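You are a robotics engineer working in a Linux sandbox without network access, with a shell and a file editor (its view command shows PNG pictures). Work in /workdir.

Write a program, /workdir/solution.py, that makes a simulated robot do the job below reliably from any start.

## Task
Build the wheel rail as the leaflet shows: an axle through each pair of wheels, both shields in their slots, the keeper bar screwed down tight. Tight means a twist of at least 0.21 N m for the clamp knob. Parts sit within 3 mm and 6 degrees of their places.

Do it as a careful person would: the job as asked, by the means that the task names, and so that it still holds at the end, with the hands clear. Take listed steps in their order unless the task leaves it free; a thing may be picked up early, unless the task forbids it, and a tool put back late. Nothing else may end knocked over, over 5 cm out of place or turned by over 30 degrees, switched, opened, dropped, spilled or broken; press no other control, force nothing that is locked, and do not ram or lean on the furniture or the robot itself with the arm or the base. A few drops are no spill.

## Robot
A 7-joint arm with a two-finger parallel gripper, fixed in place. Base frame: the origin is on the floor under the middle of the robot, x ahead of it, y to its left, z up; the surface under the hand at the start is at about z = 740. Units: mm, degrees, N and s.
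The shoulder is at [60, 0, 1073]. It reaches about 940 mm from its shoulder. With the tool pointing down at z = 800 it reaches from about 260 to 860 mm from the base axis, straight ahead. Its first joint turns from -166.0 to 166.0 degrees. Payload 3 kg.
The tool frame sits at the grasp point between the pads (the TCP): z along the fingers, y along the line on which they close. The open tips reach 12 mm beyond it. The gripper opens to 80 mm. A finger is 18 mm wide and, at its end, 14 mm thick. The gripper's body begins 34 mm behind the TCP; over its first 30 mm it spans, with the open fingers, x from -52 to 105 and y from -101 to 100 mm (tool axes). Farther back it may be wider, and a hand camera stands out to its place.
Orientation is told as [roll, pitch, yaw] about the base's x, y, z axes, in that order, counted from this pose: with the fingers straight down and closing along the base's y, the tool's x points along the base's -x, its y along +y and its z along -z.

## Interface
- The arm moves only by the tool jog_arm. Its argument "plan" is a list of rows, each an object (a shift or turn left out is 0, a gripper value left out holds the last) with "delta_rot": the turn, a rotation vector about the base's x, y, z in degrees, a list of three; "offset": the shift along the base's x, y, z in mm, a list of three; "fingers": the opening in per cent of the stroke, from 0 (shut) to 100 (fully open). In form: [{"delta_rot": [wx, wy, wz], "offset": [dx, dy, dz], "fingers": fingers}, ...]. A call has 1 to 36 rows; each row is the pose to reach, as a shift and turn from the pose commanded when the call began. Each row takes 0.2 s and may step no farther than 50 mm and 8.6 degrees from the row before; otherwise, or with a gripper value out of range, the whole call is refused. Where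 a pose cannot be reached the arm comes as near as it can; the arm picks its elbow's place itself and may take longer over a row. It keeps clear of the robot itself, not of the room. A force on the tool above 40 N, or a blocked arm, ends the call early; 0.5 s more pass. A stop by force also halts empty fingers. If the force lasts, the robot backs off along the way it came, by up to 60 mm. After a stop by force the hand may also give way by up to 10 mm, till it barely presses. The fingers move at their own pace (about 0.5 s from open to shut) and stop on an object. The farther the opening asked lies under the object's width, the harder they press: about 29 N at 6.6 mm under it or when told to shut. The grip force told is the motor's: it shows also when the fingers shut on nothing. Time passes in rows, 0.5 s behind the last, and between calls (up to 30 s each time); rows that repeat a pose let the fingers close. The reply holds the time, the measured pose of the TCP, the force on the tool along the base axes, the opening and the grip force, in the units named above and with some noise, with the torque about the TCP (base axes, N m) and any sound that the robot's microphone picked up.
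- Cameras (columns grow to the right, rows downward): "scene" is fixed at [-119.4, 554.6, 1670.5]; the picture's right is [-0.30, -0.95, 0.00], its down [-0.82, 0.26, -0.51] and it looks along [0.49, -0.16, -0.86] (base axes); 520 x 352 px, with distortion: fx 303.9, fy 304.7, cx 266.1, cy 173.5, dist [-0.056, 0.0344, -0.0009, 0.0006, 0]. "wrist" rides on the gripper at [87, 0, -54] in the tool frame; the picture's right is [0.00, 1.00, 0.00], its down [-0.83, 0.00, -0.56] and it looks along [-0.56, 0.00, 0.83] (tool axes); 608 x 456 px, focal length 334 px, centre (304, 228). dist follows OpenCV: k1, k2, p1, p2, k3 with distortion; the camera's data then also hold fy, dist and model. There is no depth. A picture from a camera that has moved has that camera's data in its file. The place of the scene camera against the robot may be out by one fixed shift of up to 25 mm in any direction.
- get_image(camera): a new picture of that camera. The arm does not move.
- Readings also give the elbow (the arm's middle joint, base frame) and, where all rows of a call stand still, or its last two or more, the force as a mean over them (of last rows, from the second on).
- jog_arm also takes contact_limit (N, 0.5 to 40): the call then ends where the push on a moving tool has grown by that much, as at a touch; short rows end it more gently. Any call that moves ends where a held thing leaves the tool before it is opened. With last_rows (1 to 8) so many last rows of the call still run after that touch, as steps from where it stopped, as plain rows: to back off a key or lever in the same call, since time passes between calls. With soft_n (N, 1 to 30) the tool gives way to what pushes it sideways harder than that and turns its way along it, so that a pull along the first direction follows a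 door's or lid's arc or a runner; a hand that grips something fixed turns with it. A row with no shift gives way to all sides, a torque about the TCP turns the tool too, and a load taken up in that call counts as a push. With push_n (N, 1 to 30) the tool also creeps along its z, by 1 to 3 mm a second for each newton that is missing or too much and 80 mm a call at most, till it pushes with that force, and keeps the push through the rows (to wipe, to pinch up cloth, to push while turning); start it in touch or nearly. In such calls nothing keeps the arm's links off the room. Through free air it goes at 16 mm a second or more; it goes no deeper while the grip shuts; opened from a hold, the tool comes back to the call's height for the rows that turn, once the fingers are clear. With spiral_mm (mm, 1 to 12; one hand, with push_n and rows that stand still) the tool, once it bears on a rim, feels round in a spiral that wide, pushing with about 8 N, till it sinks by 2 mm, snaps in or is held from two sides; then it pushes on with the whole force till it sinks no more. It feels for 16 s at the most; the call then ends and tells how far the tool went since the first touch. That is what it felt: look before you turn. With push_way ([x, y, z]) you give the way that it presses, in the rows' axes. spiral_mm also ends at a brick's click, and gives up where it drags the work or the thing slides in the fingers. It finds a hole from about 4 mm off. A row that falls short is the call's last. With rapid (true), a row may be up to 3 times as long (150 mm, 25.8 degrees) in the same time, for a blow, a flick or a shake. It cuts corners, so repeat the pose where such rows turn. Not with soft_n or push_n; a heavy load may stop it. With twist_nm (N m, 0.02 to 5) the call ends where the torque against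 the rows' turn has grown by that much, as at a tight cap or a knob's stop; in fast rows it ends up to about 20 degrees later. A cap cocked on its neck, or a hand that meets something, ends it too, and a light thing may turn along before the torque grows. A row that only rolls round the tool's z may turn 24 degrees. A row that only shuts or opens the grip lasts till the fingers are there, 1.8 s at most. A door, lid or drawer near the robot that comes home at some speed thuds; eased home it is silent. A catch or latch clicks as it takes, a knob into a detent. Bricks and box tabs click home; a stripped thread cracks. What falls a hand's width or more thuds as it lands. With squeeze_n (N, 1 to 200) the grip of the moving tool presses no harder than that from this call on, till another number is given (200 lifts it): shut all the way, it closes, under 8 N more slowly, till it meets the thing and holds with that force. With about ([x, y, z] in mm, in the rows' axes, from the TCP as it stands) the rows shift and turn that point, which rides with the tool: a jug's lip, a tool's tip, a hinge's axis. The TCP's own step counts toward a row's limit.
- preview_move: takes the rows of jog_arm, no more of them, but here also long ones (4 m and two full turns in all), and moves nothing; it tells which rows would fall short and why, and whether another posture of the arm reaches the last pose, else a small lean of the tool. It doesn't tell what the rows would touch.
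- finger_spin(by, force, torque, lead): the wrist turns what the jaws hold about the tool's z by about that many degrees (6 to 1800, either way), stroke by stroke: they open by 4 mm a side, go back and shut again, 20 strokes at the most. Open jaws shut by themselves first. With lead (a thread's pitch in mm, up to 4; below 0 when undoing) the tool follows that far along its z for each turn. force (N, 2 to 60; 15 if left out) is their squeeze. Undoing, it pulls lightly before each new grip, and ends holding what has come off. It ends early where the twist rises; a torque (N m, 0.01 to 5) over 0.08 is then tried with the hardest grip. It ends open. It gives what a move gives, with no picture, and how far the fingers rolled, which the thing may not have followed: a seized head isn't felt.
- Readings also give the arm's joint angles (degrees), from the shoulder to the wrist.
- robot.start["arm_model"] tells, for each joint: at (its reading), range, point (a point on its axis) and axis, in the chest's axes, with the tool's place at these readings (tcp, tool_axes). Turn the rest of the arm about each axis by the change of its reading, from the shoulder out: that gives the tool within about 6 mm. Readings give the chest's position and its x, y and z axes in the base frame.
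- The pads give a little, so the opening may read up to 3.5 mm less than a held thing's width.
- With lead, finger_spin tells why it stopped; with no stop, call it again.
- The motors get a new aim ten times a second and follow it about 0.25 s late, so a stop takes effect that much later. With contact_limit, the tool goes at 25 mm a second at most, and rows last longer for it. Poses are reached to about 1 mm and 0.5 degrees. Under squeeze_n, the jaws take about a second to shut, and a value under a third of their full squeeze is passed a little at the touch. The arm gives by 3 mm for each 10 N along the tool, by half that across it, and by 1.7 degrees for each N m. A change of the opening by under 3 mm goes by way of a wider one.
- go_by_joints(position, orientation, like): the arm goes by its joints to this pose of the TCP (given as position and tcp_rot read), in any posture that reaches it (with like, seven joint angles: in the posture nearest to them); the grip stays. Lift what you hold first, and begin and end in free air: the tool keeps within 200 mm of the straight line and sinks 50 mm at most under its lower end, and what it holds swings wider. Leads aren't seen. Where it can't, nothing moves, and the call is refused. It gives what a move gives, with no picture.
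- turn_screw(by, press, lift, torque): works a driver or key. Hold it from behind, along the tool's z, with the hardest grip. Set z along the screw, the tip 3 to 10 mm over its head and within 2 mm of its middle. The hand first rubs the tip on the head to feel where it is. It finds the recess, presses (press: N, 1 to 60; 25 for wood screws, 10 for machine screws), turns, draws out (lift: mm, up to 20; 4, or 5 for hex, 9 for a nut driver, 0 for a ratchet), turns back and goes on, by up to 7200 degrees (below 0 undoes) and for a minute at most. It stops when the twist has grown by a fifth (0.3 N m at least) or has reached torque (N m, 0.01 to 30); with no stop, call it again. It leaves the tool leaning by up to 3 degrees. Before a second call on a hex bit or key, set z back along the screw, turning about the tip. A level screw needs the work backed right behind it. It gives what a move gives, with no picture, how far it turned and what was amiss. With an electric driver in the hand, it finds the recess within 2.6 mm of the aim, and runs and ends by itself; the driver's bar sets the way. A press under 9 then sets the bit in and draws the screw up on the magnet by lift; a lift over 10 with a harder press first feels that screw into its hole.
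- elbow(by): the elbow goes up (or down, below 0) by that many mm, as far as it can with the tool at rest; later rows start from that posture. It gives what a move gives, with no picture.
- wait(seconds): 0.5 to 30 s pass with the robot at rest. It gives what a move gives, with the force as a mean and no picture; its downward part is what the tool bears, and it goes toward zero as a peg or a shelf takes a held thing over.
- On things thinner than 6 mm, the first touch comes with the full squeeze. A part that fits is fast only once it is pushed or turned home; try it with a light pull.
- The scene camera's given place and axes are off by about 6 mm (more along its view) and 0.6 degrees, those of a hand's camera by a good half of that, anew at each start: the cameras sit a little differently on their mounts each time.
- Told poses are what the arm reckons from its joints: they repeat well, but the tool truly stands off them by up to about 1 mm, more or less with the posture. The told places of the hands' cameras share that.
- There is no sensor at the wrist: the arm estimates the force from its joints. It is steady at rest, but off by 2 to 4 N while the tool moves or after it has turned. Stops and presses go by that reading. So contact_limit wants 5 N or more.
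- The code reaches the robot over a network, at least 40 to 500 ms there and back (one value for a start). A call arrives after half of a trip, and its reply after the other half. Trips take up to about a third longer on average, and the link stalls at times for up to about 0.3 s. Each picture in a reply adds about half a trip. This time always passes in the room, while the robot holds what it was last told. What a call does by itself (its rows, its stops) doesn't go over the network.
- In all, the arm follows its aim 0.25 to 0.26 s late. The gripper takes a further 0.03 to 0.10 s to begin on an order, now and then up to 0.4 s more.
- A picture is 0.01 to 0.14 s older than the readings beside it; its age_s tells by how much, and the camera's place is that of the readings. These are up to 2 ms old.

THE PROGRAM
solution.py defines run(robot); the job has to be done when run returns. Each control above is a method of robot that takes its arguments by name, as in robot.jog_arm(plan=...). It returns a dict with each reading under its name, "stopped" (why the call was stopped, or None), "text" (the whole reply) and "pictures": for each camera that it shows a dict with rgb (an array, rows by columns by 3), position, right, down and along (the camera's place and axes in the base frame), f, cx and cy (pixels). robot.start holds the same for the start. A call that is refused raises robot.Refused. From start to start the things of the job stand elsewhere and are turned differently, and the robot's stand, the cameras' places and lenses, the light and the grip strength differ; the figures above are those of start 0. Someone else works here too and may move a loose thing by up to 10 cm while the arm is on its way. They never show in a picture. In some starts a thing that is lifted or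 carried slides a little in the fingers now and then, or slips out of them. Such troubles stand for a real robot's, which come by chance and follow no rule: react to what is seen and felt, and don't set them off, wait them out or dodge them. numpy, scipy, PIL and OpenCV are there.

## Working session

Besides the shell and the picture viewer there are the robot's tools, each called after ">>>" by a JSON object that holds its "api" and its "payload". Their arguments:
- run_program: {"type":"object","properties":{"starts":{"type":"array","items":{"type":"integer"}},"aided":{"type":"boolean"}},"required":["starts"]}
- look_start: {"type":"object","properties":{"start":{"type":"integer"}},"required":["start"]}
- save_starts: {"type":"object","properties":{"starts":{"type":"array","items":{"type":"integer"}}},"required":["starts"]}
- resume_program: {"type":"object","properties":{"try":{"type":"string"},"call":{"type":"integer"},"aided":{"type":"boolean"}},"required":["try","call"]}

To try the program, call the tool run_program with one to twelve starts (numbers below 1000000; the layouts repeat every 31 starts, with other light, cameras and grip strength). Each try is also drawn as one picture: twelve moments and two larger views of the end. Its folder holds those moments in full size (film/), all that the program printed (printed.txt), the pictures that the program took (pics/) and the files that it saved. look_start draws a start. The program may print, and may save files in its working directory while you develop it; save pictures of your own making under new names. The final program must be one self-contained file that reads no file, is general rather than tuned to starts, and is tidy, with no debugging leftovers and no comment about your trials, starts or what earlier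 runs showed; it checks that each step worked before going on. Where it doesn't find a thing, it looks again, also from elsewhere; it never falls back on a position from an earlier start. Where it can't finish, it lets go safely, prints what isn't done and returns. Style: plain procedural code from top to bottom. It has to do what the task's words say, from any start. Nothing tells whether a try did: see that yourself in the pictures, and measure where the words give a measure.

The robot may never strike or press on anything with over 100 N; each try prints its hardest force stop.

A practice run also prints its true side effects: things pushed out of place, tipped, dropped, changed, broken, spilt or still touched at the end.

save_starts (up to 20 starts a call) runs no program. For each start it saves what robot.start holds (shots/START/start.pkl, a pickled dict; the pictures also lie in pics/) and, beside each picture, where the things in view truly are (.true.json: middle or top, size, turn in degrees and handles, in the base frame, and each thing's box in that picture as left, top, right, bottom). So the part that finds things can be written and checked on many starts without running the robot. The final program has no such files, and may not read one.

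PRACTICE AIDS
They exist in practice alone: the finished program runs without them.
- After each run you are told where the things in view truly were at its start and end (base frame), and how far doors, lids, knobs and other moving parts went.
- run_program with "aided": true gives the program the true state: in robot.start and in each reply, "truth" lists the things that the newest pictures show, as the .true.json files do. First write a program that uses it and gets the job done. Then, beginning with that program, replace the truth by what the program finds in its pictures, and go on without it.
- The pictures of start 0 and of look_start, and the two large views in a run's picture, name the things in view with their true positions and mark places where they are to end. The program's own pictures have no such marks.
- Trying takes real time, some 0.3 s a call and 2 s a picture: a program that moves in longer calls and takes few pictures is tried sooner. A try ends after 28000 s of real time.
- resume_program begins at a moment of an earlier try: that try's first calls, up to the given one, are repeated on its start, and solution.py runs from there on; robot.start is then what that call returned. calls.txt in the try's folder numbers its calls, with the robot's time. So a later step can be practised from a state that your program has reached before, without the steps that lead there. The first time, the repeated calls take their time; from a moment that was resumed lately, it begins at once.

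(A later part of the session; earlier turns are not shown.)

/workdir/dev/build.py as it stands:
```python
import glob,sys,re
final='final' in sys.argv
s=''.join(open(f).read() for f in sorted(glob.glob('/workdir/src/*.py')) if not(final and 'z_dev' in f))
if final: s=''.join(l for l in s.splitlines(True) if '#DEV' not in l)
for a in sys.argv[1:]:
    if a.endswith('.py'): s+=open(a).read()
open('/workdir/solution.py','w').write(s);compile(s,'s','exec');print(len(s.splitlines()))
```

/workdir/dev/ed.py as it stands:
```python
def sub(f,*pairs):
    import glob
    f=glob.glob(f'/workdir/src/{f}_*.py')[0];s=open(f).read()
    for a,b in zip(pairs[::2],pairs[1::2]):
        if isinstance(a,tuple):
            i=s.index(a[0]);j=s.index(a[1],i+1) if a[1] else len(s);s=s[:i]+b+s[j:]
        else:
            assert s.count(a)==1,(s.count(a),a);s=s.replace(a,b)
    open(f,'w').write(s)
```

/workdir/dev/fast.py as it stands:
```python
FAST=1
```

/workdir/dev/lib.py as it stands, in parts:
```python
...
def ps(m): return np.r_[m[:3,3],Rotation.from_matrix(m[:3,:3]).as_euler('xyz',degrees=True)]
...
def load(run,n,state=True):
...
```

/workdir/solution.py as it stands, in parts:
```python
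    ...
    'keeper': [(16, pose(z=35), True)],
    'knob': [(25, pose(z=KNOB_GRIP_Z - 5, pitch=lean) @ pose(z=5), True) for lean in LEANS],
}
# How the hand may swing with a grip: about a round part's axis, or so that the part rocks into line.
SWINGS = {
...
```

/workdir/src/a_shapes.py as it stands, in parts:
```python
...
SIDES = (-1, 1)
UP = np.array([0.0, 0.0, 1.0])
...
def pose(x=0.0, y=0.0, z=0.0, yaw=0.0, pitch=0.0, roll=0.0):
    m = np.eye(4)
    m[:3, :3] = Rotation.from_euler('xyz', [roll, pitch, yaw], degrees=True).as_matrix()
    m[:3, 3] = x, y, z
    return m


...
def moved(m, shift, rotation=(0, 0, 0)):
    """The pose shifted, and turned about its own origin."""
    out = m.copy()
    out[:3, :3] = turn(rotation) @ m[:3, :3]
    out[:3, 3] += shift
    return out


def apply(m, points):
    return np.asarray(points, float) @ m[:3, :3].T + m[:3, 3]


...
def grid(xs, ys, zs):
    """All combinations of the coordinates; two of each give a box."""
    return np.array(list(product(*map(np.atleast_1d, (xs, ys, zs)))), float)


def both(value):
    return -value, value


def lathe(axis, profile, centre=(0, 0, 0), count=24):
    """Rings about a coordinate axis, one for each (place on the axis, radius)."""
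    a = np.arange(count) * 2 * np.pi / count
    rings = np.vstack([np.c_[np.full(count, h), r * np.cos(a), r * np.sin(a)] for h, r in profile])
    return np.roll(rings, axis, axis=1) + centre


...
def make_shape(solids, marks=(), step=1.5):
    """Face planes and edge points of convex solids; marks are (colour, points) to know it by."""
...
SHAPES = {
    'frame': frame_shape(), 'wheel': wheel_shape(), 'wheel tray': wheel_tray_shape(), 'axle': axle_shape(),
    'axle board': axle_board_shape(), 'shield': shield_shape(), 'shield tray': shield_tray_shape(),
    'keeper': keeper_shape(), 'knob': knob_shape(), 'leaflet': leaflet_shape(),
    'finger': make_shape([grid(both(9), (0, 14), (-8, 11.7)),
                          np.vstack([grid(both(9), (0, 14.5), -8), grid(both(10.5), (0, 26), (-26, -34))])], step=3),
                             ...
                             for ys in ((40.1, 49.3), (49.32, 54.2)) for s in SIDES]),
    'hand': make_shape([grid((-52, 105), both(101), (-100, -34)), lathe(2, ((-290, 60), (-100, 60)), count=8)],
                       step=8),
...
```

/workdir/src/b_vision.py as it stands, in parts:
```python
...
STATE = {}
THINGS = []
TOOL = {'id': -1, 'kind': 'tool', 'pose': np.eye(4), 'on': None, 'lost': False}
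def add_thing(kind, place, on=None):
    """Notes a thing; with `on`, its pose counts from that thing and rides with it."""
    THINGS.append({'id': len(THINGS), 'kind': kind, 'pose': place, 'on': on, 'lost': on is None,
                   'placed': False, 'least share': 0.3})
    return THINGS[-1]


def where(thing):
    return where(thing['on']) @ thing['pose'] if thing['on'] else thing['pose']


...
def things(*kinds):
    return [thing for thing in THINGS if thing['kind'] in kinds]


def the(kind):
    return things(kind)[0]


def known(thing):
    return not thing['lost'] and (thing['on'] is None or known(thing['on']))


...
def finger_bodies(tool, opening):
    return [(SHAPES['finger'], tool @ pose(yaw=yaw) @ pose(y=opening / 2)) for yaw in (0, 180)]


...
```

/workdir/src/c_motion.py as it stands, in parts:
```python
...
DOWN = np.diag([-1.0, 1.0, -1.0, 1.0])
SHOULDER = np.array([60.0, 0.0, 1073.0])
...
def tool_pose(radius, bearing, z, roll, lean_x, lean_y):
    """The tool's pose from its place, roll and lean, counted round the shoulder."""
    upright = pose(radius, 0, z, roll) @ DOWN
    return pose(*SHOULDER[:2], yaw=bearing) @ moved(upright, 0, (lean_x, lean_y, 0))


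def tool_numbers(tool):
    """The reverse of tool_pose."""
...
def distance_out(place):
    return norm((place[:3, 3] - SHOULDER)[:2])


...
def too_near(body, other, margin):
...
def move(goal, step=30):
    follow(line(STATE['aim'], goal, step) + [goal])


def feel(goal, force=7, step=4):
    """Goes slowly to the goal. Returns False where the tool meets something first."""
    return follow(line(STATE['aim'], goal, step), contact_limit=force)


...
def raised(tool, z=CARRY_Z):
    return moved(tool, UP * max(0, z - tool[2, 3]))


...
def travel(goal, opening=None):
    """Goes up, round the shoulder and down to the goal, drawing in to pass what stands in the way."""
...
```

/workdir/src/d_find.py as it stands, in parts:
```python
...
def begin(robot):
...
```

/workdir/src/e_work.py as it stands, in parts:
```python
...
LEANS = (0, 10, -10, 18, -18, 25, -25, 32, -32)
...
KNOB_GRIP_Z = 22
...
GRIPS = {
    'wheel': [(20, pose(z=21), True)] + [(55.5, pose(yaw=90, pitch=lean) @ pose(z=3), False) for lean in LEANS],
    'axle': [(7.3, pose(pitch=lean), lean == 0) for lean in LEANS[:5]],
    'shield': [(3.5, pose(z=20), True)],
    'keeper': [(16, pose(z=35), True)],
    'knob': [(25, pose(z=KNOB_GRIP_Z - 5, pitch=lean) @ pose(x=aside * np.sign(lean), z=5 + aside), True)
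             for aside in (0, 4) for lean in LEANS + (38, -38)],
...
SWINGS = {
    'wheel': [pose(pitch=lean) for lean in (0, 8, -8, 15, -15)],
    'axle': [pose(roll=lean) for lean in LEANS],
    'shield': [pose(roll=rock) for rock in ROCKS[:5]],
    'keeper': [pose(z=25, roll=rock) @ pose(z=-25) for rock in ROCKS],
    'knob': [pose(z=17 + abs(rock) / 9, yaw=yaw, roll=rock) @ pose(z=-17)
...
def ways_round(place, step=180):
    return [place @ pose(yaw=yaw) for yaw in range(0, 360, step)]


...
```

```bash
cd /workdir && cat > /tmp/t.py <<'E'
exec(open('dev/lib.py').read())
def stretch(tool):
    lj = tool[:3, 3] - 207 * tool[:3, 2] - SHOULDER; al = lj @ tool[:3, 2]
    return np.hypot(al, norm(lj - al * tool[:3, 2]) - 88)
def why(tool,op,part):
    hand = finger_bodies(tool, op) + [(SHAPES['hand'], tool)]
    low=[apply(place, shape['edges'][:, 0])[:, 2].min()-STATE['bench'] for shape, place in hand]
    hit=[(t['kind'],i) for t in THINGS if known(t) and t is not part for i,h in enumerate(hand) if too_near(h,(SHAPES[t['kind']],where(t)),0.3)]
    return 's%.0f roll%d low%s %s'%(stretch(tool),tool_numbers(tool)[3],np.round(low),hit)
for run,kind in (('014_start13','axle'),('014_start9','knob')):
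    load(run,10)
    ps_=sorted(things(kind),key=lambda t:distance_out(where(t)));part=ps_[-1]
    for t in things('wheel','axle','shield','keeper')+ps_: t['lost']=t is not part
    print(ps(where(part)),ps(inv(where(the('axle board')))@where(part)),ps(where(the('axle board'))))
    for (w,on,fin),sw in product(GRIPS[kind],SWINGS[kind][:9 if kind=='axle' else 3]):
        for pl in ways_round(where(part),60 if kind=='knob' else 180):
            tool=pl@sw@on@DOWN
            if stretch(tool)<(716 if kind=='axle' else 722): print(ps(on),ps(sw)[3:],why(tool,w+7,part))
E
python /tmp/t.py
```

```text
[884.92 176.18 765.51  -0.    -0.    53.86] [66.   0.  26.3  0.   0.  90. ] [831.62 215.11 739.21   0.    -0.   -36.14]
[0. 0. 0. 0. 0. 0.] [32.  0.  0.] s708 roll221 low[20.  5.  2.] [('axle board', 1), ('axle board', 2)]
[0. 0. 0. 0. 0. 0.] [-32.   0.   0.] s708 roll41 low[ 5. 20.  2.] [('axle board', 0), ('axle board', 2), ('knob', 2)]
[ 0.  0.  0.  0. 10.  0.] [18.  0.  0.] s706 roll223 low[16.  8. 19.] [('axle board', 1), ('axle board', 2)]
[ 0.  0.  0.  0. 10.  0.] [25.  0.  0.] s697 roll224 low[18.  6.  6.] [('axle board', 1), ('axle board', 2)]
[ 0.  0.  0.  0. 10.  0.] [32.  0.  0.] s690 roll224 low[19.  4. -6.] [('axle board', 1), ('axle board', 2)]
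[  0.   0.   0.   0. -10.   0.] [-18.   0.   0.] s706 roll43 low[ 8. 16. 10.] [('axle board', 0), ('axle board', 2), ('knob', 2)]
[  0.   0.   0.   0. -10.   0.] [-25.   0.   0.] s697 roll44 low[ 6. 18. -2.] [('axle board', 0), ('axle board', 2), ('knob', 2)]
[  0.   0.   0.   0. -10.   0.] [-32.   0.   0.] s690 roll44 low[  4.  19. -14.] [('axle board', 0), ('axle board', 2), ('knob', 2)]
[ 0.  0.  0.  0. 18.  0.] [10.  0.  0.] s705 roll223 low[14.  9. 25.] []
[ 0.  0.  0.  0. 18.  0.] [18.  0.  0.] s694 roll224 low[16.  7. 12.] [('axle board', 1), ('axle board', 2)]
[ 0.  0.  0.  0. 18.  0.] [25.  0.  0.] s686 roll-134 low[17.  5. -0.] [('axle board', 1), ('axle board', 2)]
[ 0.  0.  0.  0. 18.  0.] [32.  0.  0.] s681 roll-132 low[ 19.   4. -12.] [('axle board', 1), ('axle board', 2)]
[  0.   0.   0.   0. -18.   0.] [-10.   0.   0.] s705 roll43 low[ 9. 14.  9.] [('knob', 2)]
[  0.   0.   0.   0. -18.   0.] [-18.   0.   0.] s694 roll44 low[ 7. 16. -4.] [('axle board', 0), ('axle board', 2), ('knob', 2)]
[  0.   0.   0.   0. -18.   0.] [-25.   0.   0.] s686 roll45 low[  5.  17. -15.] [('axle board', 0), ('axle board', 2), ('knob', 2)]
[  0.   0.   0.   0. -18.   0.] [-32.   0.   0.] s681 roll47 low[  4.  19. -26.] [('axle board', 0), ('axle board', 2), ('knob', 2)]
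[ 803.76 -484.33  738.02   -0.      0.    169.09] [120.25  87.21  -2.02  -0.     0.   -98.32] [ 722.06 -360.27  740.05   -0.     -0.    -92.58]
[ 3.08  0.   20.94  0.   38.    0.  ] [  0.   0. -15.] s718 roll187 low[ 4.  4. 14.] [('axle board', 2)]
[ -3.08   0.    20.94   0.   -38.     0.  ] [  0.   0. -15.] s718 roll7 low[  4.   4. -19.] [('axle board', 2)]
[ 8.16  0.   22.51  0.   32.    0.  ] [  0.   0. -15.] s719 roll187 low[ 6.  6. 22.] [('axle board', 2)]
[ -8.16   0.    22.51   0.   -32.     0.  ] [  0.   0. -15.] s719 roll7 low[ 6.  6. -6.] [('axle board', 2)]
[ 8.69  0.   21.63  0.   38.    0.  ] [0. 0. 0.] s717 roll202 low[ 5.  5. 14.] [('axle board', 2)]
[ 8.69  0.   21.63  0.   38.    0.  ] [ 0.  0. 15.] s718 roll156 low[ 5.  5. 14.] [('axle board', 2)]
[ 8.69  0.   21.63  0.   38.    0.  ] [  0.   0. -15.] s713 roll187 low[ 5.  5. 14.] [('axle board', 2)]
[ -8.69   0.    21.63   0.   -38.     0.  ] [0. 0. 0.] s717 roll22 low[  5.   5. -18.] [('axle board', 2)]
[ -8.69   0.    21.63   0.   -38.     0.  ] [ 0.  0. 15.] s718 roll-23 low[  5.   5. -18.] [('axle board', 2)]
[ -8.69   0.    21.63   0.   -38.     0.  ] [  0.   0. -15.] s713 roll7 low[  5.   5. -18.] [('axle board', 2)]
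```

```bash
cd /workdir && python -c "
import cv2,numpy as np
a=[cv2.resize(cv2.imread(f'shots/{s}/pics/000_scene.png'),None,fx=1.8,fy=1.8,interpolation=cv2.INTER_CUBIC) for s in (9,13)]
cv2.imwrite('view/a.png',np.hstack(a))"; cat dev/exp1.py | head -30
```

```text
def err(tag):
    r = S['r']
    extra = [l for l in r['text'].split('\n') if l.split(':')[0] not in ('clock','position','tcp_rot','ft_force','torque','opening','grip_force','joint angles','elbow','chest position','chest axes',"joints allow a turn about the tool's z of")]
    print(tag, r['clock'], np.round(F.T @ (S['p'] - O), 1), np.round(S['p'] - S['cp'], 1), np.round(Rot.from_matrix(S['R'] @ S['cR'].T).as_rotvec(degrees=True), 2), np.round(F.T @ r['ft_force'], 1), np.round(F.T @ r['torque'],2), r['opening'], r['grip_force'], extra)
F = rz(-39.54); O = np.array([524.36, 415.48, 0]); FY = -39.54
def fp(x, y, z): return O + F @ [x, y, z]
def fine(p, R):
    for i in range(4):
        e = p - S['p']; w = R @ S['R'].T
        if np.linalg.norm(e[:2]) < .3 and np.degrees(Rot.from_matrix(w).magnitude()) < .15: break
        move(S['cp'] + e * .8, Rot.from_rotvec(Rot.from_matrix(w).as_rotvec() * .8).as_matrix() @ S['cR'], hold=2)
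        print('   fine', np.round(S['p'] - p, 2), np.round(Rot.from_matrix(S['R'] @ R.T).as_rotvec(degrees=True), 2))
def up(z): move([*S['cp'][:2], z])
def rel(d, **kw): return move(S['cp'] + d, **kw)
def pick(p, R, g):
    move([*p[:2], 885], R, fingers=g); move(p, hold=1); err('at'); move(fingers=0, hold=2); err('shut'); up(885); err('up')
def run(robot):
    begin(robot)
    for k, (wx, y) in enumerate(((44, 19.8), (-44, -19.8))):
        w = np.array([216.8, 588.5, 779]) + rz(-44.8) @ [wx, -93, 20]
        pick(w, tool(135.2), 36)
        R = tool(FY + 180)
        move(fp(96, y, 885), R); move(fp(96, y, 843), hold=2); err('hover'); fine(fp(96, y, 843), R); snap('wh%d' % k)
        rel([0, 0, -44], step=5, contact_limit=7); err('down')
        move(fingers=25); err('open'); up(885)
    snap('wh2')
    a = np.array([797.25, 203.9, 766]) + rz(-57.63) @ [-66, -12, 0]
    pick(a, tool(32.37), 24); snap('ax0')
    R = tool(FY + 90)
    move(fp(96, -92, 885), R); move(fp(96, -92, 798), hold=2); fine(fp(96, -92, 798), R); snap('ax1')
```

View /workdir/view/a.png

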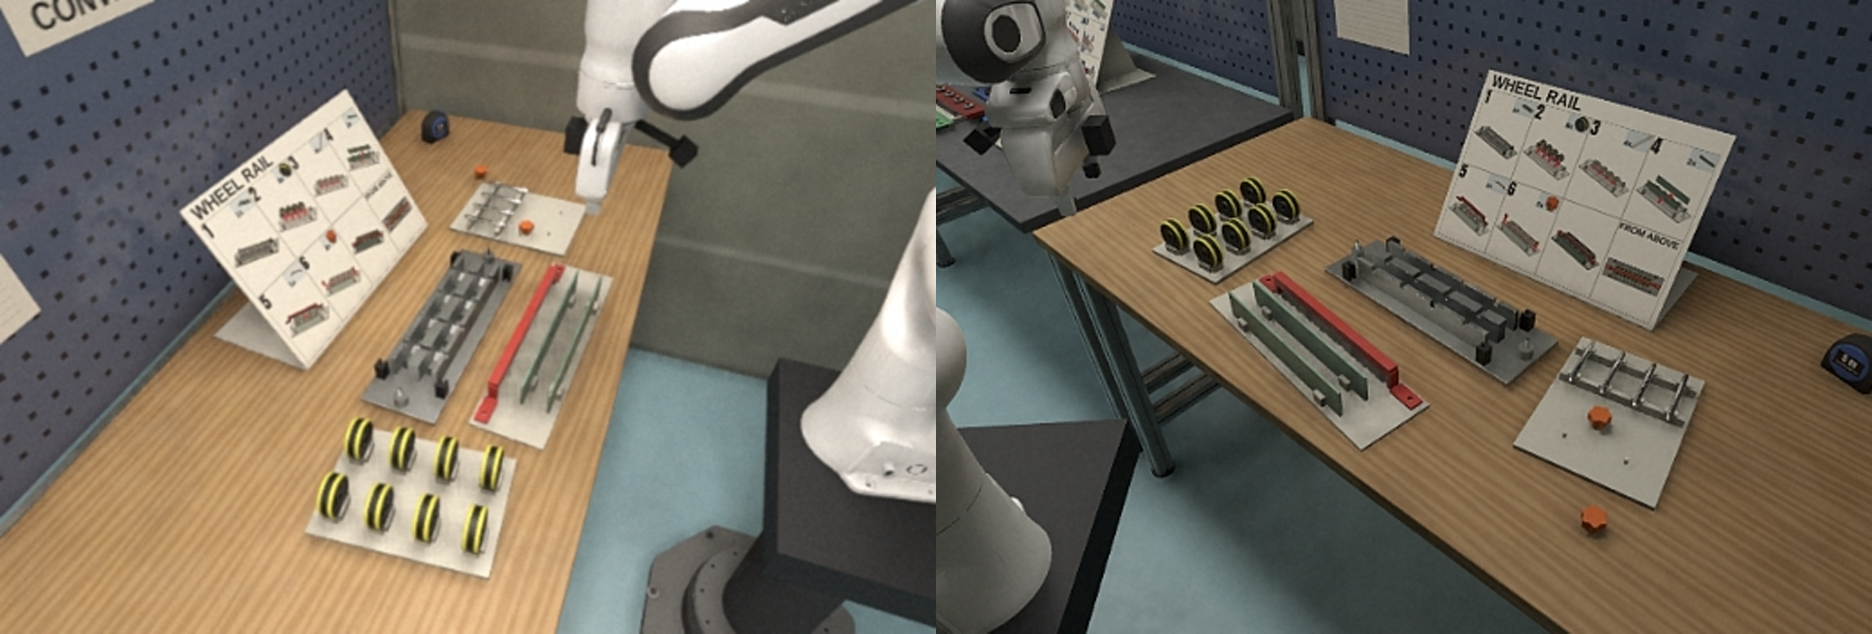

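```bash
cd /workdir && cat > /tmp/probe.py <<'E'

def run(robot):
    begin(robot)
    for kind in ('frame', 'wheel tray', 'axle board', 'shield tray'): add_thing(kind, OUT_OF_SIGHT)
    # (direction in the tool's xy plane that points down, lean)
    for az, leans in ((180,(0,45,53,61,69)),(150,(35,45,55)),(120,(25,33,42)),(90,(22,28,36,46)),(210,(45,)),(240,(33,42)),(270,(28,36,46))):
      for lean in leans:
        roll = 180 - abs(180-az) if az<=180 else az-180-90+90
        T = tool_pose(680, 50, 880, 120 if az<=180 else 150, 0, 0)
        d = T[:3,:3] @ np.array([np.cos(np.radians(az)), np.sin(np.radians(az)), 0])
        T = moved(T, 0, np.cross(UP, d) * lean)
        try:
            travel(T, 0)
            n = T[:3,:3].T @ -UP
            box = (grid((-52,105),both(101),(-64,-34)) @ n).max(); fin = (grid(both(9),both(14),12) @ n).max()
            move(moved(T, UP*(740+max(box,fin)+12-880)))
            feel(moved(T, UP*(745-880)), 6, 2)
            n = TOOL['pose'][:3,:3].T @ -UP
            print('az',az,'lean',lean,'n',n.round(4),'height %.1f box %.1f fingers %.1f'%(TOOL['pose'][2,3]-740,box,fin),STATE['reply']['ft_force'],STATE['reply']['torque'])
            move(raised(STATE['aim']))
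        except Trouble as e: print(az,lean,e)
E
python dev/build.py /tmp/probe.py
```

```text
1376
```

>>> {"api": "run_program", "payload": {"starts": [9], "aided": true}}

```text
start 9: the program ran to its end; ended at 200 s after 90 calls; force stops 0; side effects: none; picture: runs/018_start9/film.png
truly, at the start (base frame, mm): wheel rail frame middle [692.0, -15.0, 764.0], turned -92.0 degrees; rail wheel middle [522.0, 326.0, 779.0], turned -84.0 degrees; rail wheel middle [531.0, 239.0, 779.0], turned -84.0 degrees; rail wheel middle [584.0, 332.0, 779.0], turned -84.0 degrees; rail wheel middle [593.0, 245.0, 779.0], turned -84.0 degrees; rail wheel middle [646.0, 339.0, 779.0], turned -84.0 degrees; rail wheel middle [655.0, 251.0, 779.0], turned -84.0 degrees; rail wheel middle [708.0, 345.0, 779.0], turned -84.0 degrees; rail wheel middle [716.0, 257.0, 779.0], turned -84.0 degrees; steel axle middle [725.0, -294.0, 766.0], turned -93.0 degrees; steel axle middle [724.0, -338.0, 766.0], turned -93.0 degrees; steel axle middle [722.0, -382.0, 766.0], turned -93.0 degrees; steel axle middle [720.0, -426.0, 766.0], turned -93.0 degrees; side shield middle [480.0, -33.0, 768.0], turned -93.0 degrees; side shield middle [522.0, -35.0, 768.0], turned -93.0 degrees; keeper bar middle [566.0, -38.0, 764.0], turned -93.0 degrees
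truly, at the end (base frame, mm): wheel rail frame middle [692.0, -15.0, 764.0], turned -92.0 degrees; rail wheel middle [522.0, 326.0, 779.0], turned -84.0 degrees; rail wheel middle [531.0, 239.0, 779.0], turned -84.0 degrees; rail wheel middle [584.0, 332.0, 779.0], turned -84.0 degrees; rail wheel middle [593.0, 245.0, 779.0], turned -84.0 degrees; rail wheel middle [646.0, 339.0, 779.0], turned -84.0 degrees; rail wheel middle [655.0, 251.0, 779.0], turned -84.0 degrees; rail wheel middle [708.0, 345.0, 779.0], turned -84.0 degrees; rail wheel middle [716.0, 257.0, 779.0], turned -84.0 degrees; steel axle middle [725.0, -294.0, 766.0], turned -93.0 degrees; steel axle middle [724.0, -338.0, 766.0], turned -93.0 degrees; steel axle middle [722.0, -382.0, 766.0], turned -93.0 degrees; steel axle middle [720.0, -426.0, 766.0], turned -93.0 degrees; side shield middle [480.0, -33.0, 768.0], turned -93.0 degrees; side shield middle [522.0, -35.0, 768.0], turned -93.0 degrees; keeper bar middle [566.0, -38.0, 764.0], turned -93.0 degrees
az 180 lean 0 n [0. 0. 1.] height 12.5 box -34.0 fingers 12.0 [-1.3, -1.2, 1.1] [-0.35, 0.05, 0.06]
az 180 lean 45 n [-0.7059  0.      0.7083] height 15.0 box 12.7 fingers 14.8 [0.0, 1.0, -0.9] [-0.04, 0.01, -0.13]
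az 180 lean 53 n [-0.7986 -0.0011  0.6018] height 14.8 box 21.1 fingers 14.4 [-0.3, 1.6, -0.5] [-0.05, -0.1, -0.01]
az 180 lean 61 n [-8.738e-01  8.000e-04  4.863e-01] height 23.6 box 29.0 fingers 13.7 [0.9, -2.2, 0.1] [0.08, 0.03, 0.07]
az 180 lean 69 n [-0.9342  0.      0.3567] height 32.5 box 36.4 fingers 12.7 [2.0, -0.5, 1.0] [0.11, 0.11, 0.07]
az 150 lean 35 n [-0.4955  0.2871  0.8198] height 18.3 box 26.9 fingers 18.3 [0.4, -1.8, 0.7] [0.42, -0.01, 0.29]
az 150 lean 45 n [-0.6143  0.3509  0.7068] height 19.0 box 43.5 fingers 18.9 [0.4, -0.4, 1.9] [-0.14, 0.01, 0.08]
az 150 lean 55 n [-0.7096  0.4001  0.58  ] height 27.1 box 58.8 fingers 19.0 [2.0, -0.6, 1.1] [-0.25, 0.16, 0.19]
az 120 lean 25 n [-0.2079  0.368   0.9063] height 17.9 box 17.1 fingers 17.9 [0.4, -0.3, 1.3] [0.2, 0.12, 0.15]
az 120 lean 33 n [-0.274   0.4721  0.8379] height 19.1 box 33.3 fingers 19.1 [1.1, -0.1, -0.3] [0.19, -0.06, 0.09]
az 120 lean 42 n [-0.3371  0.5731  0.7469] height 32.1 box 50.7 fingers 20.0 [-1.8, 0.5, -0.7] [-0.17, -0.31, -0.14]
az 90 lean 22 n [0.0017 0.3778 0.9259] height 16.0 box 6.3 fingers 16.4 [-0.4, 0.2, 0.8] [-0.01, -0.12, 0.02]
az 90 lean 28 n [0.     0.4648 0.8854] height 17.0 box 17.4 fingers 17.2 [0.2, -1.1, 1.8] [-0.17, 0.07, 0.04]
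az 90 lean 36 n [0.     0.5892 0.808 ] height 26.8 box 31.9 fingers 17.9 [-0.7, -0.8, 0.7] [0.07, 0.0, 0.01]
az 90 lean 46 n [0.0035 0.7157 0.6984] height 42.3 box 49.0 fingers 18.4 [0.0, 3.5, 1.6] [-0.15, 0.12, -0.01]
az 210 lean 45 n [-0.6129 -0.3526  0.7071] height 19.1 box 43.5 fingers 18.9 [0.1, -1.1, 2.0] [-0.05, 0.21, 0.23]
az 240 lean 33 n [-0.2723 -0.4738  0.8375] height 19.3 box 33.3 fingers 19.1 [-1.0, -0.6, -0.3] [0.12, -0.04, 0.01]
az 240 lean 42 n [-0.3338 -0.5751  0.7468] height 31.7 box 50.7 fingers 20.0 [1.1, 2.9, 2.1] [-0.07, 0.08, -0.32]
az 270 lean 28 n [-0.0017 -0.471   0.8821] height 17.4 box 17.4 fingers 17.2 [-0.9, 0.0, 3.6] [0.06, -0.08, -0.01]
az 270 lean 36 n [ 0.     -0.585   0.8111] height 26.7 box 31.9 fingers 17.9 [1.9, -0.5, -0.4] [-0.21, 0.19, -0.2]
az 270 lean 46 n [ 0.0035 -0.7181  0.6959] height 43.3 box 49.0 fingers 18.4 [-1.9, -0.7, -0.4] [-0.08, -0.04, 0.2]
```

```bash
cd /workdir && python - <<'E'
exec(open('dev/ed.py').read())
sub('a', ("    'hand': make_shape(", "}\n"), """    'hand': make_shape([np.vstack([grid(both(18), both(98), -36), grid(both(26), both(102), -50),
                                   grid(both(33), both(102), -100)]),
                        grid((-52, 0), both(40), (-100, -45)), grid((0, 105), both(45), (-100, -34)),
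                        lathe(2, ((-290, 60), (-100, 60)), count=8)], step=8),
""")
sub('e', ("    'knob': [(25, pose(z=KNOB", "}\n"), "    'knob': [(25, pose(z=KNOB_GRIP_Z - 5, pitch=lean) @ pose(z=5), True) for lean in LEANS + (39, -39, 46, -46)],\n")
E
python dev/t_plan.py runs/014_* runs/016_*; python /tmp/t.py | tail -12
```

```text
014_start0 knob r796 roll129 lean(-7,-6) s696  0.0s
014_start13 axle r814 roll39 lean(-7,-6) s713  0.0s | axle r843 roll43 lean(4,-19) s705 RELAY 0.0s
014_start19 wheel r814 roll66 lean(13,-6) s711  0.0s | wheel r843 roll163 lean(-5,-17) s708 RELAY 0.0s | wheel r872 roll157 lean(-12,-29) s712 RELAY 0.0s
014_start9 FAIL knob r887 1.3s
016_start1 
016_start13 axle r814 roll39 lean(-7,-6) s713  0.0s | axle r843 roll43 lean(4,-19) s704 RELAY 0.0s
016_start15 wheel r828 roll49 lean(11,-9) s713  0.0s
016_start20 wheel r816 roll64 lean(13,-6) s711  0.0s | wheel r841 roll161 lean(-5,-17) s707 RELAY 0.0s | wheel r873 roll153 lean(-6,-32) s708 RELAY 0.0s
016_start27 wheel r818 roll59 lean(12,-7) s710  0.0s | keeper r292 roll71 lean(1,3) s233  0.0s
016_start28 
016_start3 wheel r797 roll21 lean(2,-7) s688  0.0s | wheel r822 roll25 lean(3,-7) s713  0.0s | shield r298 roll75 lean(0,1) s230  0.0s
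016_start4 wheel r804 roll64 lean(7,-3) s708  0.0s | wheel r846 roll148 lean(-12,-21) s703 RELAY 0.0s
016_start5 knob r844 roll171 lean(-2,-17) s711  0.0s
016_start6 knob r819 roll44 lean(12,-12) s700  0.0s
016_start7 wheel r810 roll49 lean(6,-5) s708  0.0s
016_start8 
[ 3.15  0.   20.89  0.   39.    0.  ] [0. 0. 0.] s721 roll202 low[ 4.  4. 21.] [('axle board', 2)]
[ 3.15  0.   20.89  0.   39.    0.  ] [ 0.  0. 15.] s722 roll157 low[ 4.  4. 21.] [('axle board', 2)]
[ 3.15  0.   20.89  0.   39.    0.  ] [  0.   0. -15.] s717 roll187 low[ 4.  4. 21.] [('axle board', 2)]
[ -3.15   0.    20.89   0.   -39.     0.  ] [0. 0. 0.] s721 roll22 low[  4.   4. -21.] [('axle board', 2)]
[ -3.15   0.    20.89   0.   -39.     0.  ] [ 0.  0. 15.] s722 roll-22 low[  4.   4. -21.] [('axle board', 2)]
[ -3.15   0.    20.89   0.   -39.     0.  ] [  0.   0. -15.] s717 roll7 low[  4.   4. -21.] [('axle board', 2)]
[ 3.6   0.   20.47  0.   46.    0.  ] [0. 0. 0.] s716 roll202 low[ 4.  4. 12.] [('axle board', 2)]
[ 3.6   0.   20.47  0.   46.    0.  ] [ 0.  0. 15.] s716 roll157 low[ 4.  4. 12.] [('axle board', 2)]
[ 3.6   0.   20.47  0.   46.    0.  ] [  0.   0. -15.] s714 roll187 low[ 4.  4. 12.] [('axle board', 2)]
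[ -3.6    0.    20.47   0.   -46.     0.  ] [0. 0. 0.] s716 roll22 low[  4.   4. -33.] [('axle board', 2)]
[ -3.6    0.    20.47   0.   -46.     0.  ] [ 0.  0. 15.] s716 roll-22 low[  4.   4. -33.] [('axle board', 2)]
[ -3.6    0.    20.47   0.   -46.     0.  ] [  0.   0. -15.] s714 roll7 low[  4.   4. -33.] [('axle board', 2)]
```

```bash
cd /workdir && python - <<'E'
exec(open('dev/ed.py').read())
sub('e', ("    'knob': [(25, pose(z=KNOB", "}\n"), """    'knob': [(25, pose(z=KNOB_GRIP_Z - 5, pitch=lean) @ pose(z=5), True) for lean in LEANS]
    + [(25, pose(side * short, 0, KNOB_GRIP_Z, pitch=side * 36), True) for short in (8, 13) for side in SIDES],
""")
E
python dev/t_plan.py runs/014_start9; python dev/build.py dev/fast.py
```

```text
014_start9 knob r874 roll185 lean(10,-35) s711  0.7s
1358
```

>>> {"api": "run_program", "payload": {"starts": [9,13,1,28,3,27,6,0]}}

```text
start 9: the program ran to its end; ended at 524 s after 293 calls; force stops 0; side effects: none; picture: runs/019_start9/film.png
truly, at the start (base frame, mm): wheel rail frame middle [692.0, -15.0, 764.0], turned -92.0 degrees; rail wheel middle [522.0, 326.0, 779.0], turned -84.0 degrees; rail wheel middle [531.0, 239.0, 779.0], turned -84.0 degrees; rail wheel middle [584.0, 332.0, 779.0], turned -84.0 degrees; rail wheel middle [593.0, 245.0, 779.0], turned -84.0 degrees; rail wheel middle [646.0, 339.0, 779.0], turned -84.0 degrees; rail wheel middle [655.0, 251.0, 779.0], turned -84.0 degrees; rail wheel middle [708.0, 345.0, 779.0], turned -84.0 degrees; rail wheel middle [716.0, 257.0, 779.0], turned -84.0 degrees; steel axle middle [725.0, -294.0, 766.0], turned -93.0 degrees; steel axle middle [724.0, -338.0, 766.0], turned -93.0 degrees; steel axle middle [722.0, -382.0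, 766.0], turned -93.0 degrees; steel axle middle [720.0, -426.0, 766.0], turned -93.0 degrees; side shield middle [480.0, -33.0, 768.0], turned -93.0 degrees; side shield middle [522.0, -35.0, 768.0], turned -93.0 degrees; keeper bar middle [566.0, -38.0, 764.0], turned -93.0 degrees
truly, at the end (base frame, mm): wheel rail frame middle [693.0, -15.0, 764.0], turned -92.0 degrees; rail wheel middle [676.0, 81.0, 783.0], turned -92.0 degrees; rail wheel middle [715.0, 80.0, 783.0], turned -92.0 degrees; rail wheel middle [675.0, 18.0, 783.0], turned -92.0 degrees; rail wheel middle [713.0, 16.0, 783.0], turned -92.0 degrees; rail wheel middle [672.0, -47.0, 783.0], turned -92.0 degrees; rail wheel middle [710.0, -48.0, 783.0], turned -92.0 degrees; rail wheel middle [670.0, -110.0, 783.0], turned -92.0 degrees; rail wheel middle [709.0, -112.0, 783.0], turned -92.0 degrees; steel axle middle [696.0, 80.0, 784.0], turned -92.0 degrees; steel axle middle [694.0, 17.0, 784.0], turned -92.0 degrees; steel axle middle [691.0, -47.0, 784.0], turned -92.0 degrees; steel axle middle [689.0, -111.0, 784.0], turned -92.0 degrees; side shield middle [743.0, -18.0, 775.0], turned -92.0 degrees; side shield middle [642.0, -13.0, 775.0], turned -92.0 degrees; keeper bar middle [692.0, -16.0, 787.0], turned -92.0 degrees
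The wheel rail is built.

start 13: the program ran to its end; ended at 637 s after 339 calls; force stops 0; side effects: none; picture: runs/019_start13/film.png
truly, at the start (base frame, mm): wheel rail frame middle [590.0, 418.0, 764.0], turned -49.0 degrees; rail wheel middle [157.0, 607.0, 779.0], turned -40.0 degrees; rail wheel middle [224.0, 550.0, 779.0], turned -40.0 degrees; rail wheel middle [197.0, 654.0, 779.0], turned -40.0 degrees; rail wheel middle [264.0, 597.0, 779.0], turned -40.0 degrees; rail wheel middle [237.0, 701.0, 779.0], turned -40.0 degrees; rail wheel middle [304.0, 644.0, 779.0], turned -40.0 degrees; rail wheel middle [277.0, 749.0, 779.0], turned -40.0 degrees; rail wheel middle [344.0, 692.0, 779.0], turned -40.0 degrees; steel axle middle [780.0, 252.0, 766.0], turned -36.0 degrees; steel axle middle [815.0, 226.0, 766.0], turned -36.0 degrees; steel axle middle [851.0, 200.0, 766.0], turned -36.0 degrees; steel axle middle [886.0, 173.0, 766.0], turned -36.0 degrees; side shield middle [362.0, 307.0, 768.0], turned -53.0 degrees; side shield middle [396.0, 332.0, 768.0], turned -53.0 degrees; keeper bar middle [431.0, 358.0, 764.0], turned -53.0 degrees
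truly, at the end (base frame, mm): wheel rail frame middle [594.0, 421.0, 764.0], turned -47.0 degrees; rail wheel middle [516.0, 478.0, 783.0], turned -47.0 degrees; rail wheel middle [545.0, 505.0, 783.0], turned -47.0 degrees; rail wheel middle [558.0, 431.0, 783.0], turned -47.0 degrees; rail wheel middle [587.0, 457.0, 783.0], turned -47.0 degrees; rail wheel middle [601.0, 383.0, 783.0], turned -47.0 degrees; rail wheel middle [631.0, 410.0, 783.0], turned -47.0 degrees; rail wheel middle [645.0, 337.0, 783.0], turned -47.0 degrees; rail wheel middle [674.0, 364.0, 783.0], turned -47.0 degrees; steel axle middle [529.0, 491.0, 784.0], turned -47.0 degrees; steel axle middle [572.0, 444.0, 784.0], turned -47.0 degrees; steel axle middle [615.0, 396.0, 784.0], turned -47.0 degrees; steel axle middle [659.0, 350.0, 784.0], turned -47.0 degrees; side shield middle [632.0, 454.0, 775.0], turned -47.0 degrees; side shield middle [558.0, 386.0, 775.0], turned -47.0 degrees; keeper bar middle [595.0, 421.0, 787.0], turned -47.0 degrees
Trouble: the axle does not go into the first wheel.
The wheel rail is built.

start 1: the program ran to its end; ended at 222 s after 125 calls; force stops 0; side effects: none; picture: runs/019_start1/film.png
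truly, at the start (base frame, mm): wheel rail frame middle [451.0, 481.0, 764.0], turned -44.0 degrees; rail wheel middle [16.0, 562.0, 779.0], turned -33.0 degrees; rail wheel middle [89.0, 514.0, 779.0], turned -33.0 degrees; rail wheel middle [49.0, 614.0, 779.0], turned -33.0 degrees; rail wheel middle [123.0, 566.0, 779.0], turned -33.0 degrees; rail wheel middle [83.0, 666.0, 779.0], turned -33.0 degrees; rail wheel middle [157.0, 618.0, 779.0], turned -33.0 degrees; rail wheel middle [117.0, 718.0, 779.0], turned -33.0 degrees; rail wheel middle [191.0, 670.0, 779.0], turned -33.0 degrees; steel axle middle [699.0, 290.0, 766.0], turned -49.0 degrees; steel axle middle [728.0, 257.0, 766.0], turned -49.0 degrees; steel axle middle [756.0, 224.0, 766.0], turned -49.0 degrees; steel axle middle [785.0, 190.0, 766.0], turned -49.0 degrees; side shield middle [274.0, 285.0, 768.0], turned -46.0 degrees; side shield middle [305.0, 314.0, 768.0], turned -46.0 degrees; keeper bar middle [336.0, 344.0, 764.0], turned -46.0 degrees
truly, at the end (base frame, mm): wheel rail frame middle [451.0, 481.0, 764.0], turned -44.0 degrees; rail wheel middle [53.0, 585.0, 776.0], turned -37.0 degrees; rail wheel middle [53.0, 620.0, 781.0], turned -34.0 degrees; rail wheel middle [123.0, 566.0, 779.0], turned -33.0 degrees; rail wheel middle [83.0, 666.0, 779.0], turned -33.0 degrees; rail wheel middle [157.0, 618.0, 779.0], turned -33.0 degrees; rail wheel middle [117.0, 718.0, 779.0], turned -33.0 degrees; rail wheel middle [191.0, 670.0, 779.0], turned -33.0 degrees; side shield middle [274.0, 285.0, 768.0], turned -46.0 degrees; side shield middle [305.0, 314.0, 768.0], turned -46.0 degrees; keeper bar middle [336.0, 344.0, 764.0], turned -46.0 degrees; wheel board middle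 [102.0, 617.0, 750.0], turned -33.0 degrees
Trouble: the wheel has slipped out of the fingers.
Trouble: the wheel is not where it should be.
Trouble: the wheel is not where it should be.
Trouble: the wheel is not where it should be.
Trouble: the wheel is not where it should be.
Trouble: the wheel is not where it should be.
Trouble: the wheel is not where it should be.
Trouble: the wheel is not where it should be.
Not built in: wheel, wheel, wheel, wheel, wheel, wheel, wheel, axle, axle, axle, axle, shield, shield, keeper, knob, knob

start 28: the program ran to its end; ended at 636 s after 347 calls; force stops 1, the hardest at 40 N; side effects: none; picture: runs/019_start28/film.png
truly, at the start (base frame, mm): wheel rail frame middle [353.0, 443.0, 764.0], turned -53.0 degrees; rail wheel middle [47.0, 648.0, 779.0], turned -43.0 degrees; rail wheel middle [112.0, 589.0, 779.0], turned -43.0 degrees; rail wheel middle [89.0, 694.0, 779.0], turned -43.0 degrees; rail wheel middle [154.0, 634.0, 779.0], turned -43.0 degrees; rail wheel middle [131.0, 740.0, 779.0], turned -43.0 degrees; rail wheel middle [196.0, 680.0, 779.0], turned -43.0 degrees; rail wheel middle [173.0, 785.0, 779.0], turned -43.0 degrees; rail wheel middle [238.0, 725.0, 779.0], turned -43.0 degrees; steel axle middle [578.0, 222.0, 766.0], turned -54.0 degrees; steel axle middle [604.0, 187.0, 766.0], turned -54.0 degrees; steel axle middle [630.0, 151.0, 766.0], turned -54.0 degrees; steel axle middle [656.0, 116.0, 766.0], turned -54.0 degrees; side shield middle [224.0, 268.0, 768.0], turned -44.0 degrees; side shield middle [253.0, 298.0, 768.0], turned -44.0 degrees; keeper bar middle [284.0, 330.0, 764.0], turned -44.0 degrees
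truly, at the end (base frame, mm): wheel rail frame middle [353.0, 443.0, 764.0], turned -53.0 degrees; rail wheel middle [350.0, 480.0, 783.0], turned -53.0 degrees; rail wheel middle [311.0, 531.0, 783.0], turned -53.0 degrees; rail wheel middle [388.0, 429.0, 783.0], turned -53.0 degrees; rail wheel middle [280.0, 507.0, 783.0], turned -53.0 degrees; rail wheel middle [358.0, 406.0, 783.0], turned -53.0 degrees; rail wheel middle [319.0, 456.0, 783.0], turned -53.0 degrees; rail wheel middle [396.0, 354.0, 783.0], turned -53.0 degrees; rail wheel middle [427.0, 378.0, 783.0], turned -53.0 degrees; steel axle middle [295.0, 518.0, 784.0], turned -53.0 degrees; steel axle middle [334.0, 468.0, 784.0], turned -53.0 degrees; steel axle middle [372.0, 417.0, 784.0], turned -53.0 degrees; steel axle middle [412.0, 366.0, 784.0], turned -53.0 degrees; side shield middle [394.0, 473.0, 775.0], turned -53.0 degrees; side shield middle [313.0, 412.0, 775.0], turned -53.0 degrees; keeper bar middle [349.0, 448.0, 809.0], turned -64.0 degrees
Trouble: the frame is not where it should be.
Trouble: the keeper sits askew in the fingers.
Trouble: the keeper is not where it should be.
Trouble: the keeper is not where it should be.
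Trouble: the keeper is not where it should be.
Trouble: the keeper is not where it should be.
Trouble: a move fell short (stopped in row 11: the force on the tool passed its limit at 40 N (the readings are from after the stop); the commanded pose is now the measured one).
Trouble: the keeper is not where it should be.
Not built in: keeper, knob, knob

start 3: the program ran to its end; ended at 479 s after 297 calls; force stops 0; side effects: none; picture: runs/019_start3/film.png
truly, at the start (base frame, mm): wheel rail frame middle [380.0, 471.0, 764.0], turned 153.0 degrees; rail wheel middle [33.0, 762.0, 779.0], turned -75.0 degrees; rail wheel middle [55.0, 677.0, 779.0], turned -75.0 degrees; rail wheel middle [93.0, 778.0, 779.0], turned -75.0 degrees; rail wheel middle [115.0, 693.0, 779.0], turned -75.0 degrees; rail wheel middle [153.0, 794.0, 779.0], turned -75.0 degrees; rail wheel middle [175.0, 709.0, 779.0], turned -75.0 degrees; rail wheel middle [213.0, 809.0, 779.0], turned -75.0 degrees; rail wheel middle [235.0, 724.0, 779.0], turned -75.0 degrees; steel axle middle [547.0, 238.0, 766.0], turned -45.0 degrees; steel axle middle [578.0, 207.0, 766.0], turned -45.0 degrees; steel axle middle [609.0, 176.0, 766.0], turned -45.0 degrees; steel axle middle [640.0, 145.0, 766.0], turned -45.0 degrees; side shield middle [217.0, 254.0, 768.0], turned -46.0 degrees; side shield middle [247.0, 284.0, 768.0], turned -46.0 degrees; keeper bar middle [279.0, 314.0, 764.0], turned -46.0 degrees
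truly, at the end (base frame, mm): wheel rail frame middle [380.0, 470.0, 764.0], turned 153.0 degrees; rail wheel middle [417.0, 473.0, 783.0], turned -27.0 degrees; rail wheel middle [304.0, 532.0, 783.0], turned -27.0 degrees; rail wheel middle [400.0, 439.0, 783.0], turned -27.0 degrees; rail wheel middle [286.0, 497.0, 783.0], turned -27.0 degrees; rail wheel middle [474.0, 445.0, 783.0], turned -27.0 degrees; rail wheel middle [360.0, 503.0, 783.0], turned -27.0 degrees; rail wheel middle [456.0, 410.0, 783.0], turned -27.0 degrees; rail wheel middle [343.0, 468.0, 783.0], turned -27.0 degrees; steel axle middle [295.0, 515.0, 784.0], turned -27.0 degrees; steel axle middle [351.0, 486.0, 784.0], turned -27.0 degrees; steel axle middle [409.0, 456.0, 784.0], turned -27.0 degrees; steel axle middle [465.0, 427.0, 784.0], turned -27.0 degrees; side shield middle [404.0, 515.0, 775.0], turned -27.0 degrees; side shield middle [357.0, 426.0, 775.0], turned -27.0 degrees; keeper bar middle [380.0, 470.0, 787.0], turned -27.0 degrees
The wheel rail is built.

start 27: the program ran to its end; ended at 473 s after 291 calls; force stops 0; side effects: none; picture: runs/019_start27/film.png
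truly, at the start (base frame, mm): wheel rail frame middle [431.0, 467.0, 764.0], turned -47.0 degrees; rail wheel middle [45.0, 667.0, 779.0], turned -37.0 degrees; rail wheel middle [115.0, 613.0, 779.0], turned -37.0 degrees; rail wheel middle [83.0, 716.0, 779.0], turned -37.0 degrees; rail wheel middle [153.0, 663.0, 779.0], turned -37.0 degrees; rail wheel middle [120.0, 765.0, 779.0], turned -37.0 degrees; rail wheel middle [190.0, 712.0, 779.0], turned -37.0 degrees; rail wheel middle [158.0, 815.0, 779.0], turned -37.0 degrees; rail wheel middle [228.0, 762.0, 779.0], turned -37.0 degrees; steel axle middle [547.0, 238.0, 766.0], turned -45.0 degrees; steel axle middle [578.0, 207.0, 766.0], turned -45.0 degrees; steel axle middle [609.0, 176.0, 766.0], turned -45.0 degrees; steel axle middle [640.0, 145.0, 766.0], turned -45.0 degrees; side shield middle [246.0, 290.0, 768.0], turned -41.0 degrees; side shield middle [274.0, 321.0, 768.0], turned -41.0 degrees; keeper bar middle [185.0, 264.0, 759.0], turned -44.0 degrees
truly, at the end (base frame, mm): wheel rail frame middle [431.0, 467.0, 764.0], turned -46.0 degrees; rail wheel middle [351.0, 523.0, 783.0], turned -46.0 degrees; rail wheel middle [379.0, 550.0, 783.0], turned -46.0 degrees; rail wheel middle [395.0, 477.0, 783.0], turned -46.0 degrees; rail wheel middle [423.0, 504.0, 783.0], turned -46.0 degrees; rail wheel middle [439.0, 430.0, 783.0], turned -46.0 degrees; rail wheel middle [468.0, 457.0, 783.0], turned -46.0 degrees; rail wheel middle [483.0, 384.0, 783.0], turned -47.0 degrees; rail wheel middle [512.0, 411.0, 783.0], turned -47.0 degrees; steel axle middle [365.0, 537.0, 784.0], turned -46.0 degrees; steel axle middle [409.0, 490.0, 784.0], turned -46.0 degrees; steel axle middle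 [453.0, 444.0, 784.0], turned -46.0 degrees; steel axle middle [497.0, 398.0, 784.0], turned -47.0 degrees; side shield middle [467.0, 501.0, 775.0], turned -46.0 degrees; side shield middle [394.0, 432.0, 775.0], turned -46.0 degrees; keeper bar middle [431.0, 467.0, 787.0], turned -46.0 degrees
The wheel rail is built.

start 6: the program ran to its end; ended at 423 s after 249 calls; force stops 0; side effects: none; picture: runs/019_start6/film.png
truly, at the start (base frame, mm): wheel rail frame middle [479.0, 464.0, 764.0], turned -45.0 degrees; rail wheel middle [84.0, 593.0, 779.0], turned -24.0 degrees; rail wheel middle [164.0, 558.0, 779.0], turned -24.0 degrees; rail wheel middle [109.0, 650.0, 779.0], turned -24.0 degrees; rail wheel middle [189.0, 614.0, 779.0], turned -24.0 degrees; rail wheel middle [134.0, 707.0, 779.0], turned -24.0 degrees; rail wheel middle [214.0, 671.0, 779.0], turned -24.0 degrees; rail wheel middle [159.0, 763.0, 779.0], turned -24.0 degrees; rail wheel middle [239.0, 728.0, 779.0], turned -24.0 degrees; steel axle middle [629.0, 196.0, 766.0], turned -40.0 degrees; steel axle middle [663.0, 168.0, 766.0], turned -40.0 degrees; steel axle middle [697.0, 140.0, 766.0], turned -40.0 degrees; steel axle middle [730.0, 112.0, 766.0], turned -40.0 degrees; side shield middle [285.0, 290.0, 768.0], turned -49.0 degrees; side shield middle [316.0, 317.0, 768.0], turned -49.0 degrees; keeper bar middle [357.0, 369.0, 762.0], turned -54.0 degrees
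truly, at the end (base frame, mm): wheel rail frame middle [479.0, 464.0, 764.0], turned -45.0 degrees; rail wheel middle [398.0, 519.0, 783.0], turned -45.0 degrees; rail wheel middle [426.0, 547.0, 783.0], turned -45.0 degrees; rail wheel middle [443.0, 474.0, 783.0], turned -45.0 degrees; rail wheel middle [471.0, 502.0, 783.0], turned -45.0 degrees; rail wheel middle [489.0, 427.0, 783.0], turned -45.0 degrees; rail wheel middle [516.0, 456.0, 783.0], turned -45.0 degrees; rail wheel middle [534.0, 382.0, 783.0], turned -45.0 degrees; rail wheel middle [562.0, 409.0, 783.0], turned -45.0 degrees; steel axle middle [412.0, 533.0, 784.0], turned -45.0 degrees; steel axle middle [457.0, 487.0, 784.0], turned -45.0 degrees; steel axle middle [706.0, 133.0, 768.0], turned -60.0 degrees; steel axle middle [731.0, 111.0, 766.0], turned -40.0 degrees; side shield middle [285.0, 290.0, 768.0], turned -49.0 degrees; side shield middle [316.0, 317.0, 768.0], turned -49.0 degrees; keeper bar middle [357.0, 369.0, 762.0], turned -54.0 degrees
Trouble: the wheel has slipped out of the fingers.
Trouble: the axle has slipped out of the fingers.
Trouble: a move fell short (out of reach).
Trouble: the axle is not where it should be.
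Trouble: the axle is not where it should be.
Trouble: the axle is not where it should be.
Trouble: the axle is not where it should be.
Trouble: the axle is not where it should be.
Trouble: the axle is not where it should be.
Not built in: axle, axle, shield, shield, keeper, knob, knob

start 0: the program ran to its end; ended at 624 s after 295 calls; force stops 0; side effects: none; picture: runs/019_start0/film.png
truly, at the start (base frame, mm): wheel rail frame middle [472.0, 481.0, 764.0], turned -40.0 degrees; rail wheel middle [56.0, 639.0, 779.0], turned -61.0 degrees; rail wheel middle [99.0, 562.0, 779.0], turned -61.0 degrees; rail wheel middle [110.0, 669.0, 779.0], turned -61.0 degrees; rail wheel middle [153.0, 593.0, 779.0], turned -61.0 degrees; rail wheel middle [164.0, 700.0, 779.0], turned -61.0 degrees; rail wheel middle [207.0, 623.0, 779.0], turned -61.0 degrees; rail wheel middle [218.0, 730.0, 779.0], turned -61.0 degrees; rail wheel middle [261.0, 653.0, 779.0], turned -61.0 degrees; steel axle middle [594.0, 249.0, 766.0], turned -43.0 degrees; steel axle middle [626.0, 219.0, 766.0], turned -43.0 degrees; steel axle middle [658.0, 189.0, 766.0], turned -43.0 degrees; steel axle middle [691.0, 159.0, 766.0], turned -43.0 degrees; side shield middle [287.0, 287.0, 768.0], turned -45.0 degrees; side shield middle [317.0, 317.0, 768.0], turned -45.0 degrees; keeper bar middle [392.0, 389.0, 759.0], turned 140.0 degrees
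truly, at the end (base frame, mm): wheel rail frame middle [473.0, 481.0, 764.0], turned -40.0 degrees; rail wheel middle [461.0, 517.0, 783.0], turned -40.0 degrees; rail wheel middle [412.0, 558.0, 783.0], turned -40.0 degrees; rail wheel middle [510.0, 475.0, 783.0], turned -40.0 degrees; rail wheel middle [386.0, 528.0, 783.0], turned -40.0 degrees; rail wheel middle [558.0, 434.0, 783.0], turned -40.0 degrees; rail wheel middle [435.0, 487.0, 783.0], turned -40.0 degrees; rail wheel middle [533.0, 403.0, 783.0], turned -40.0 degrees; rail wheel middle [484.0, 444.0, 783.0], turned -40.0 degrees; steel axle middle [399.0, 543.0, 784.0], turned -40.0 degrees; steel axle middle [448.0, 502.0, 784.0], turned -40.0 degrees; steel axle middle [497.0, 460.0, 784.0], turned -40.0 degrees; steel axle middle [545.0, 419.0, 784.0], turned -40.0 degrees; side shield middle [506.0, 519.0, 775.0], turned -40.0 degrees; side shield middle [439.0, 443.0, 775.0], turned -40.0 degrees; keeper bar middle [472.0, 481.0, 787.0], turned 140.0 degrees
The wheel rail is built.
```

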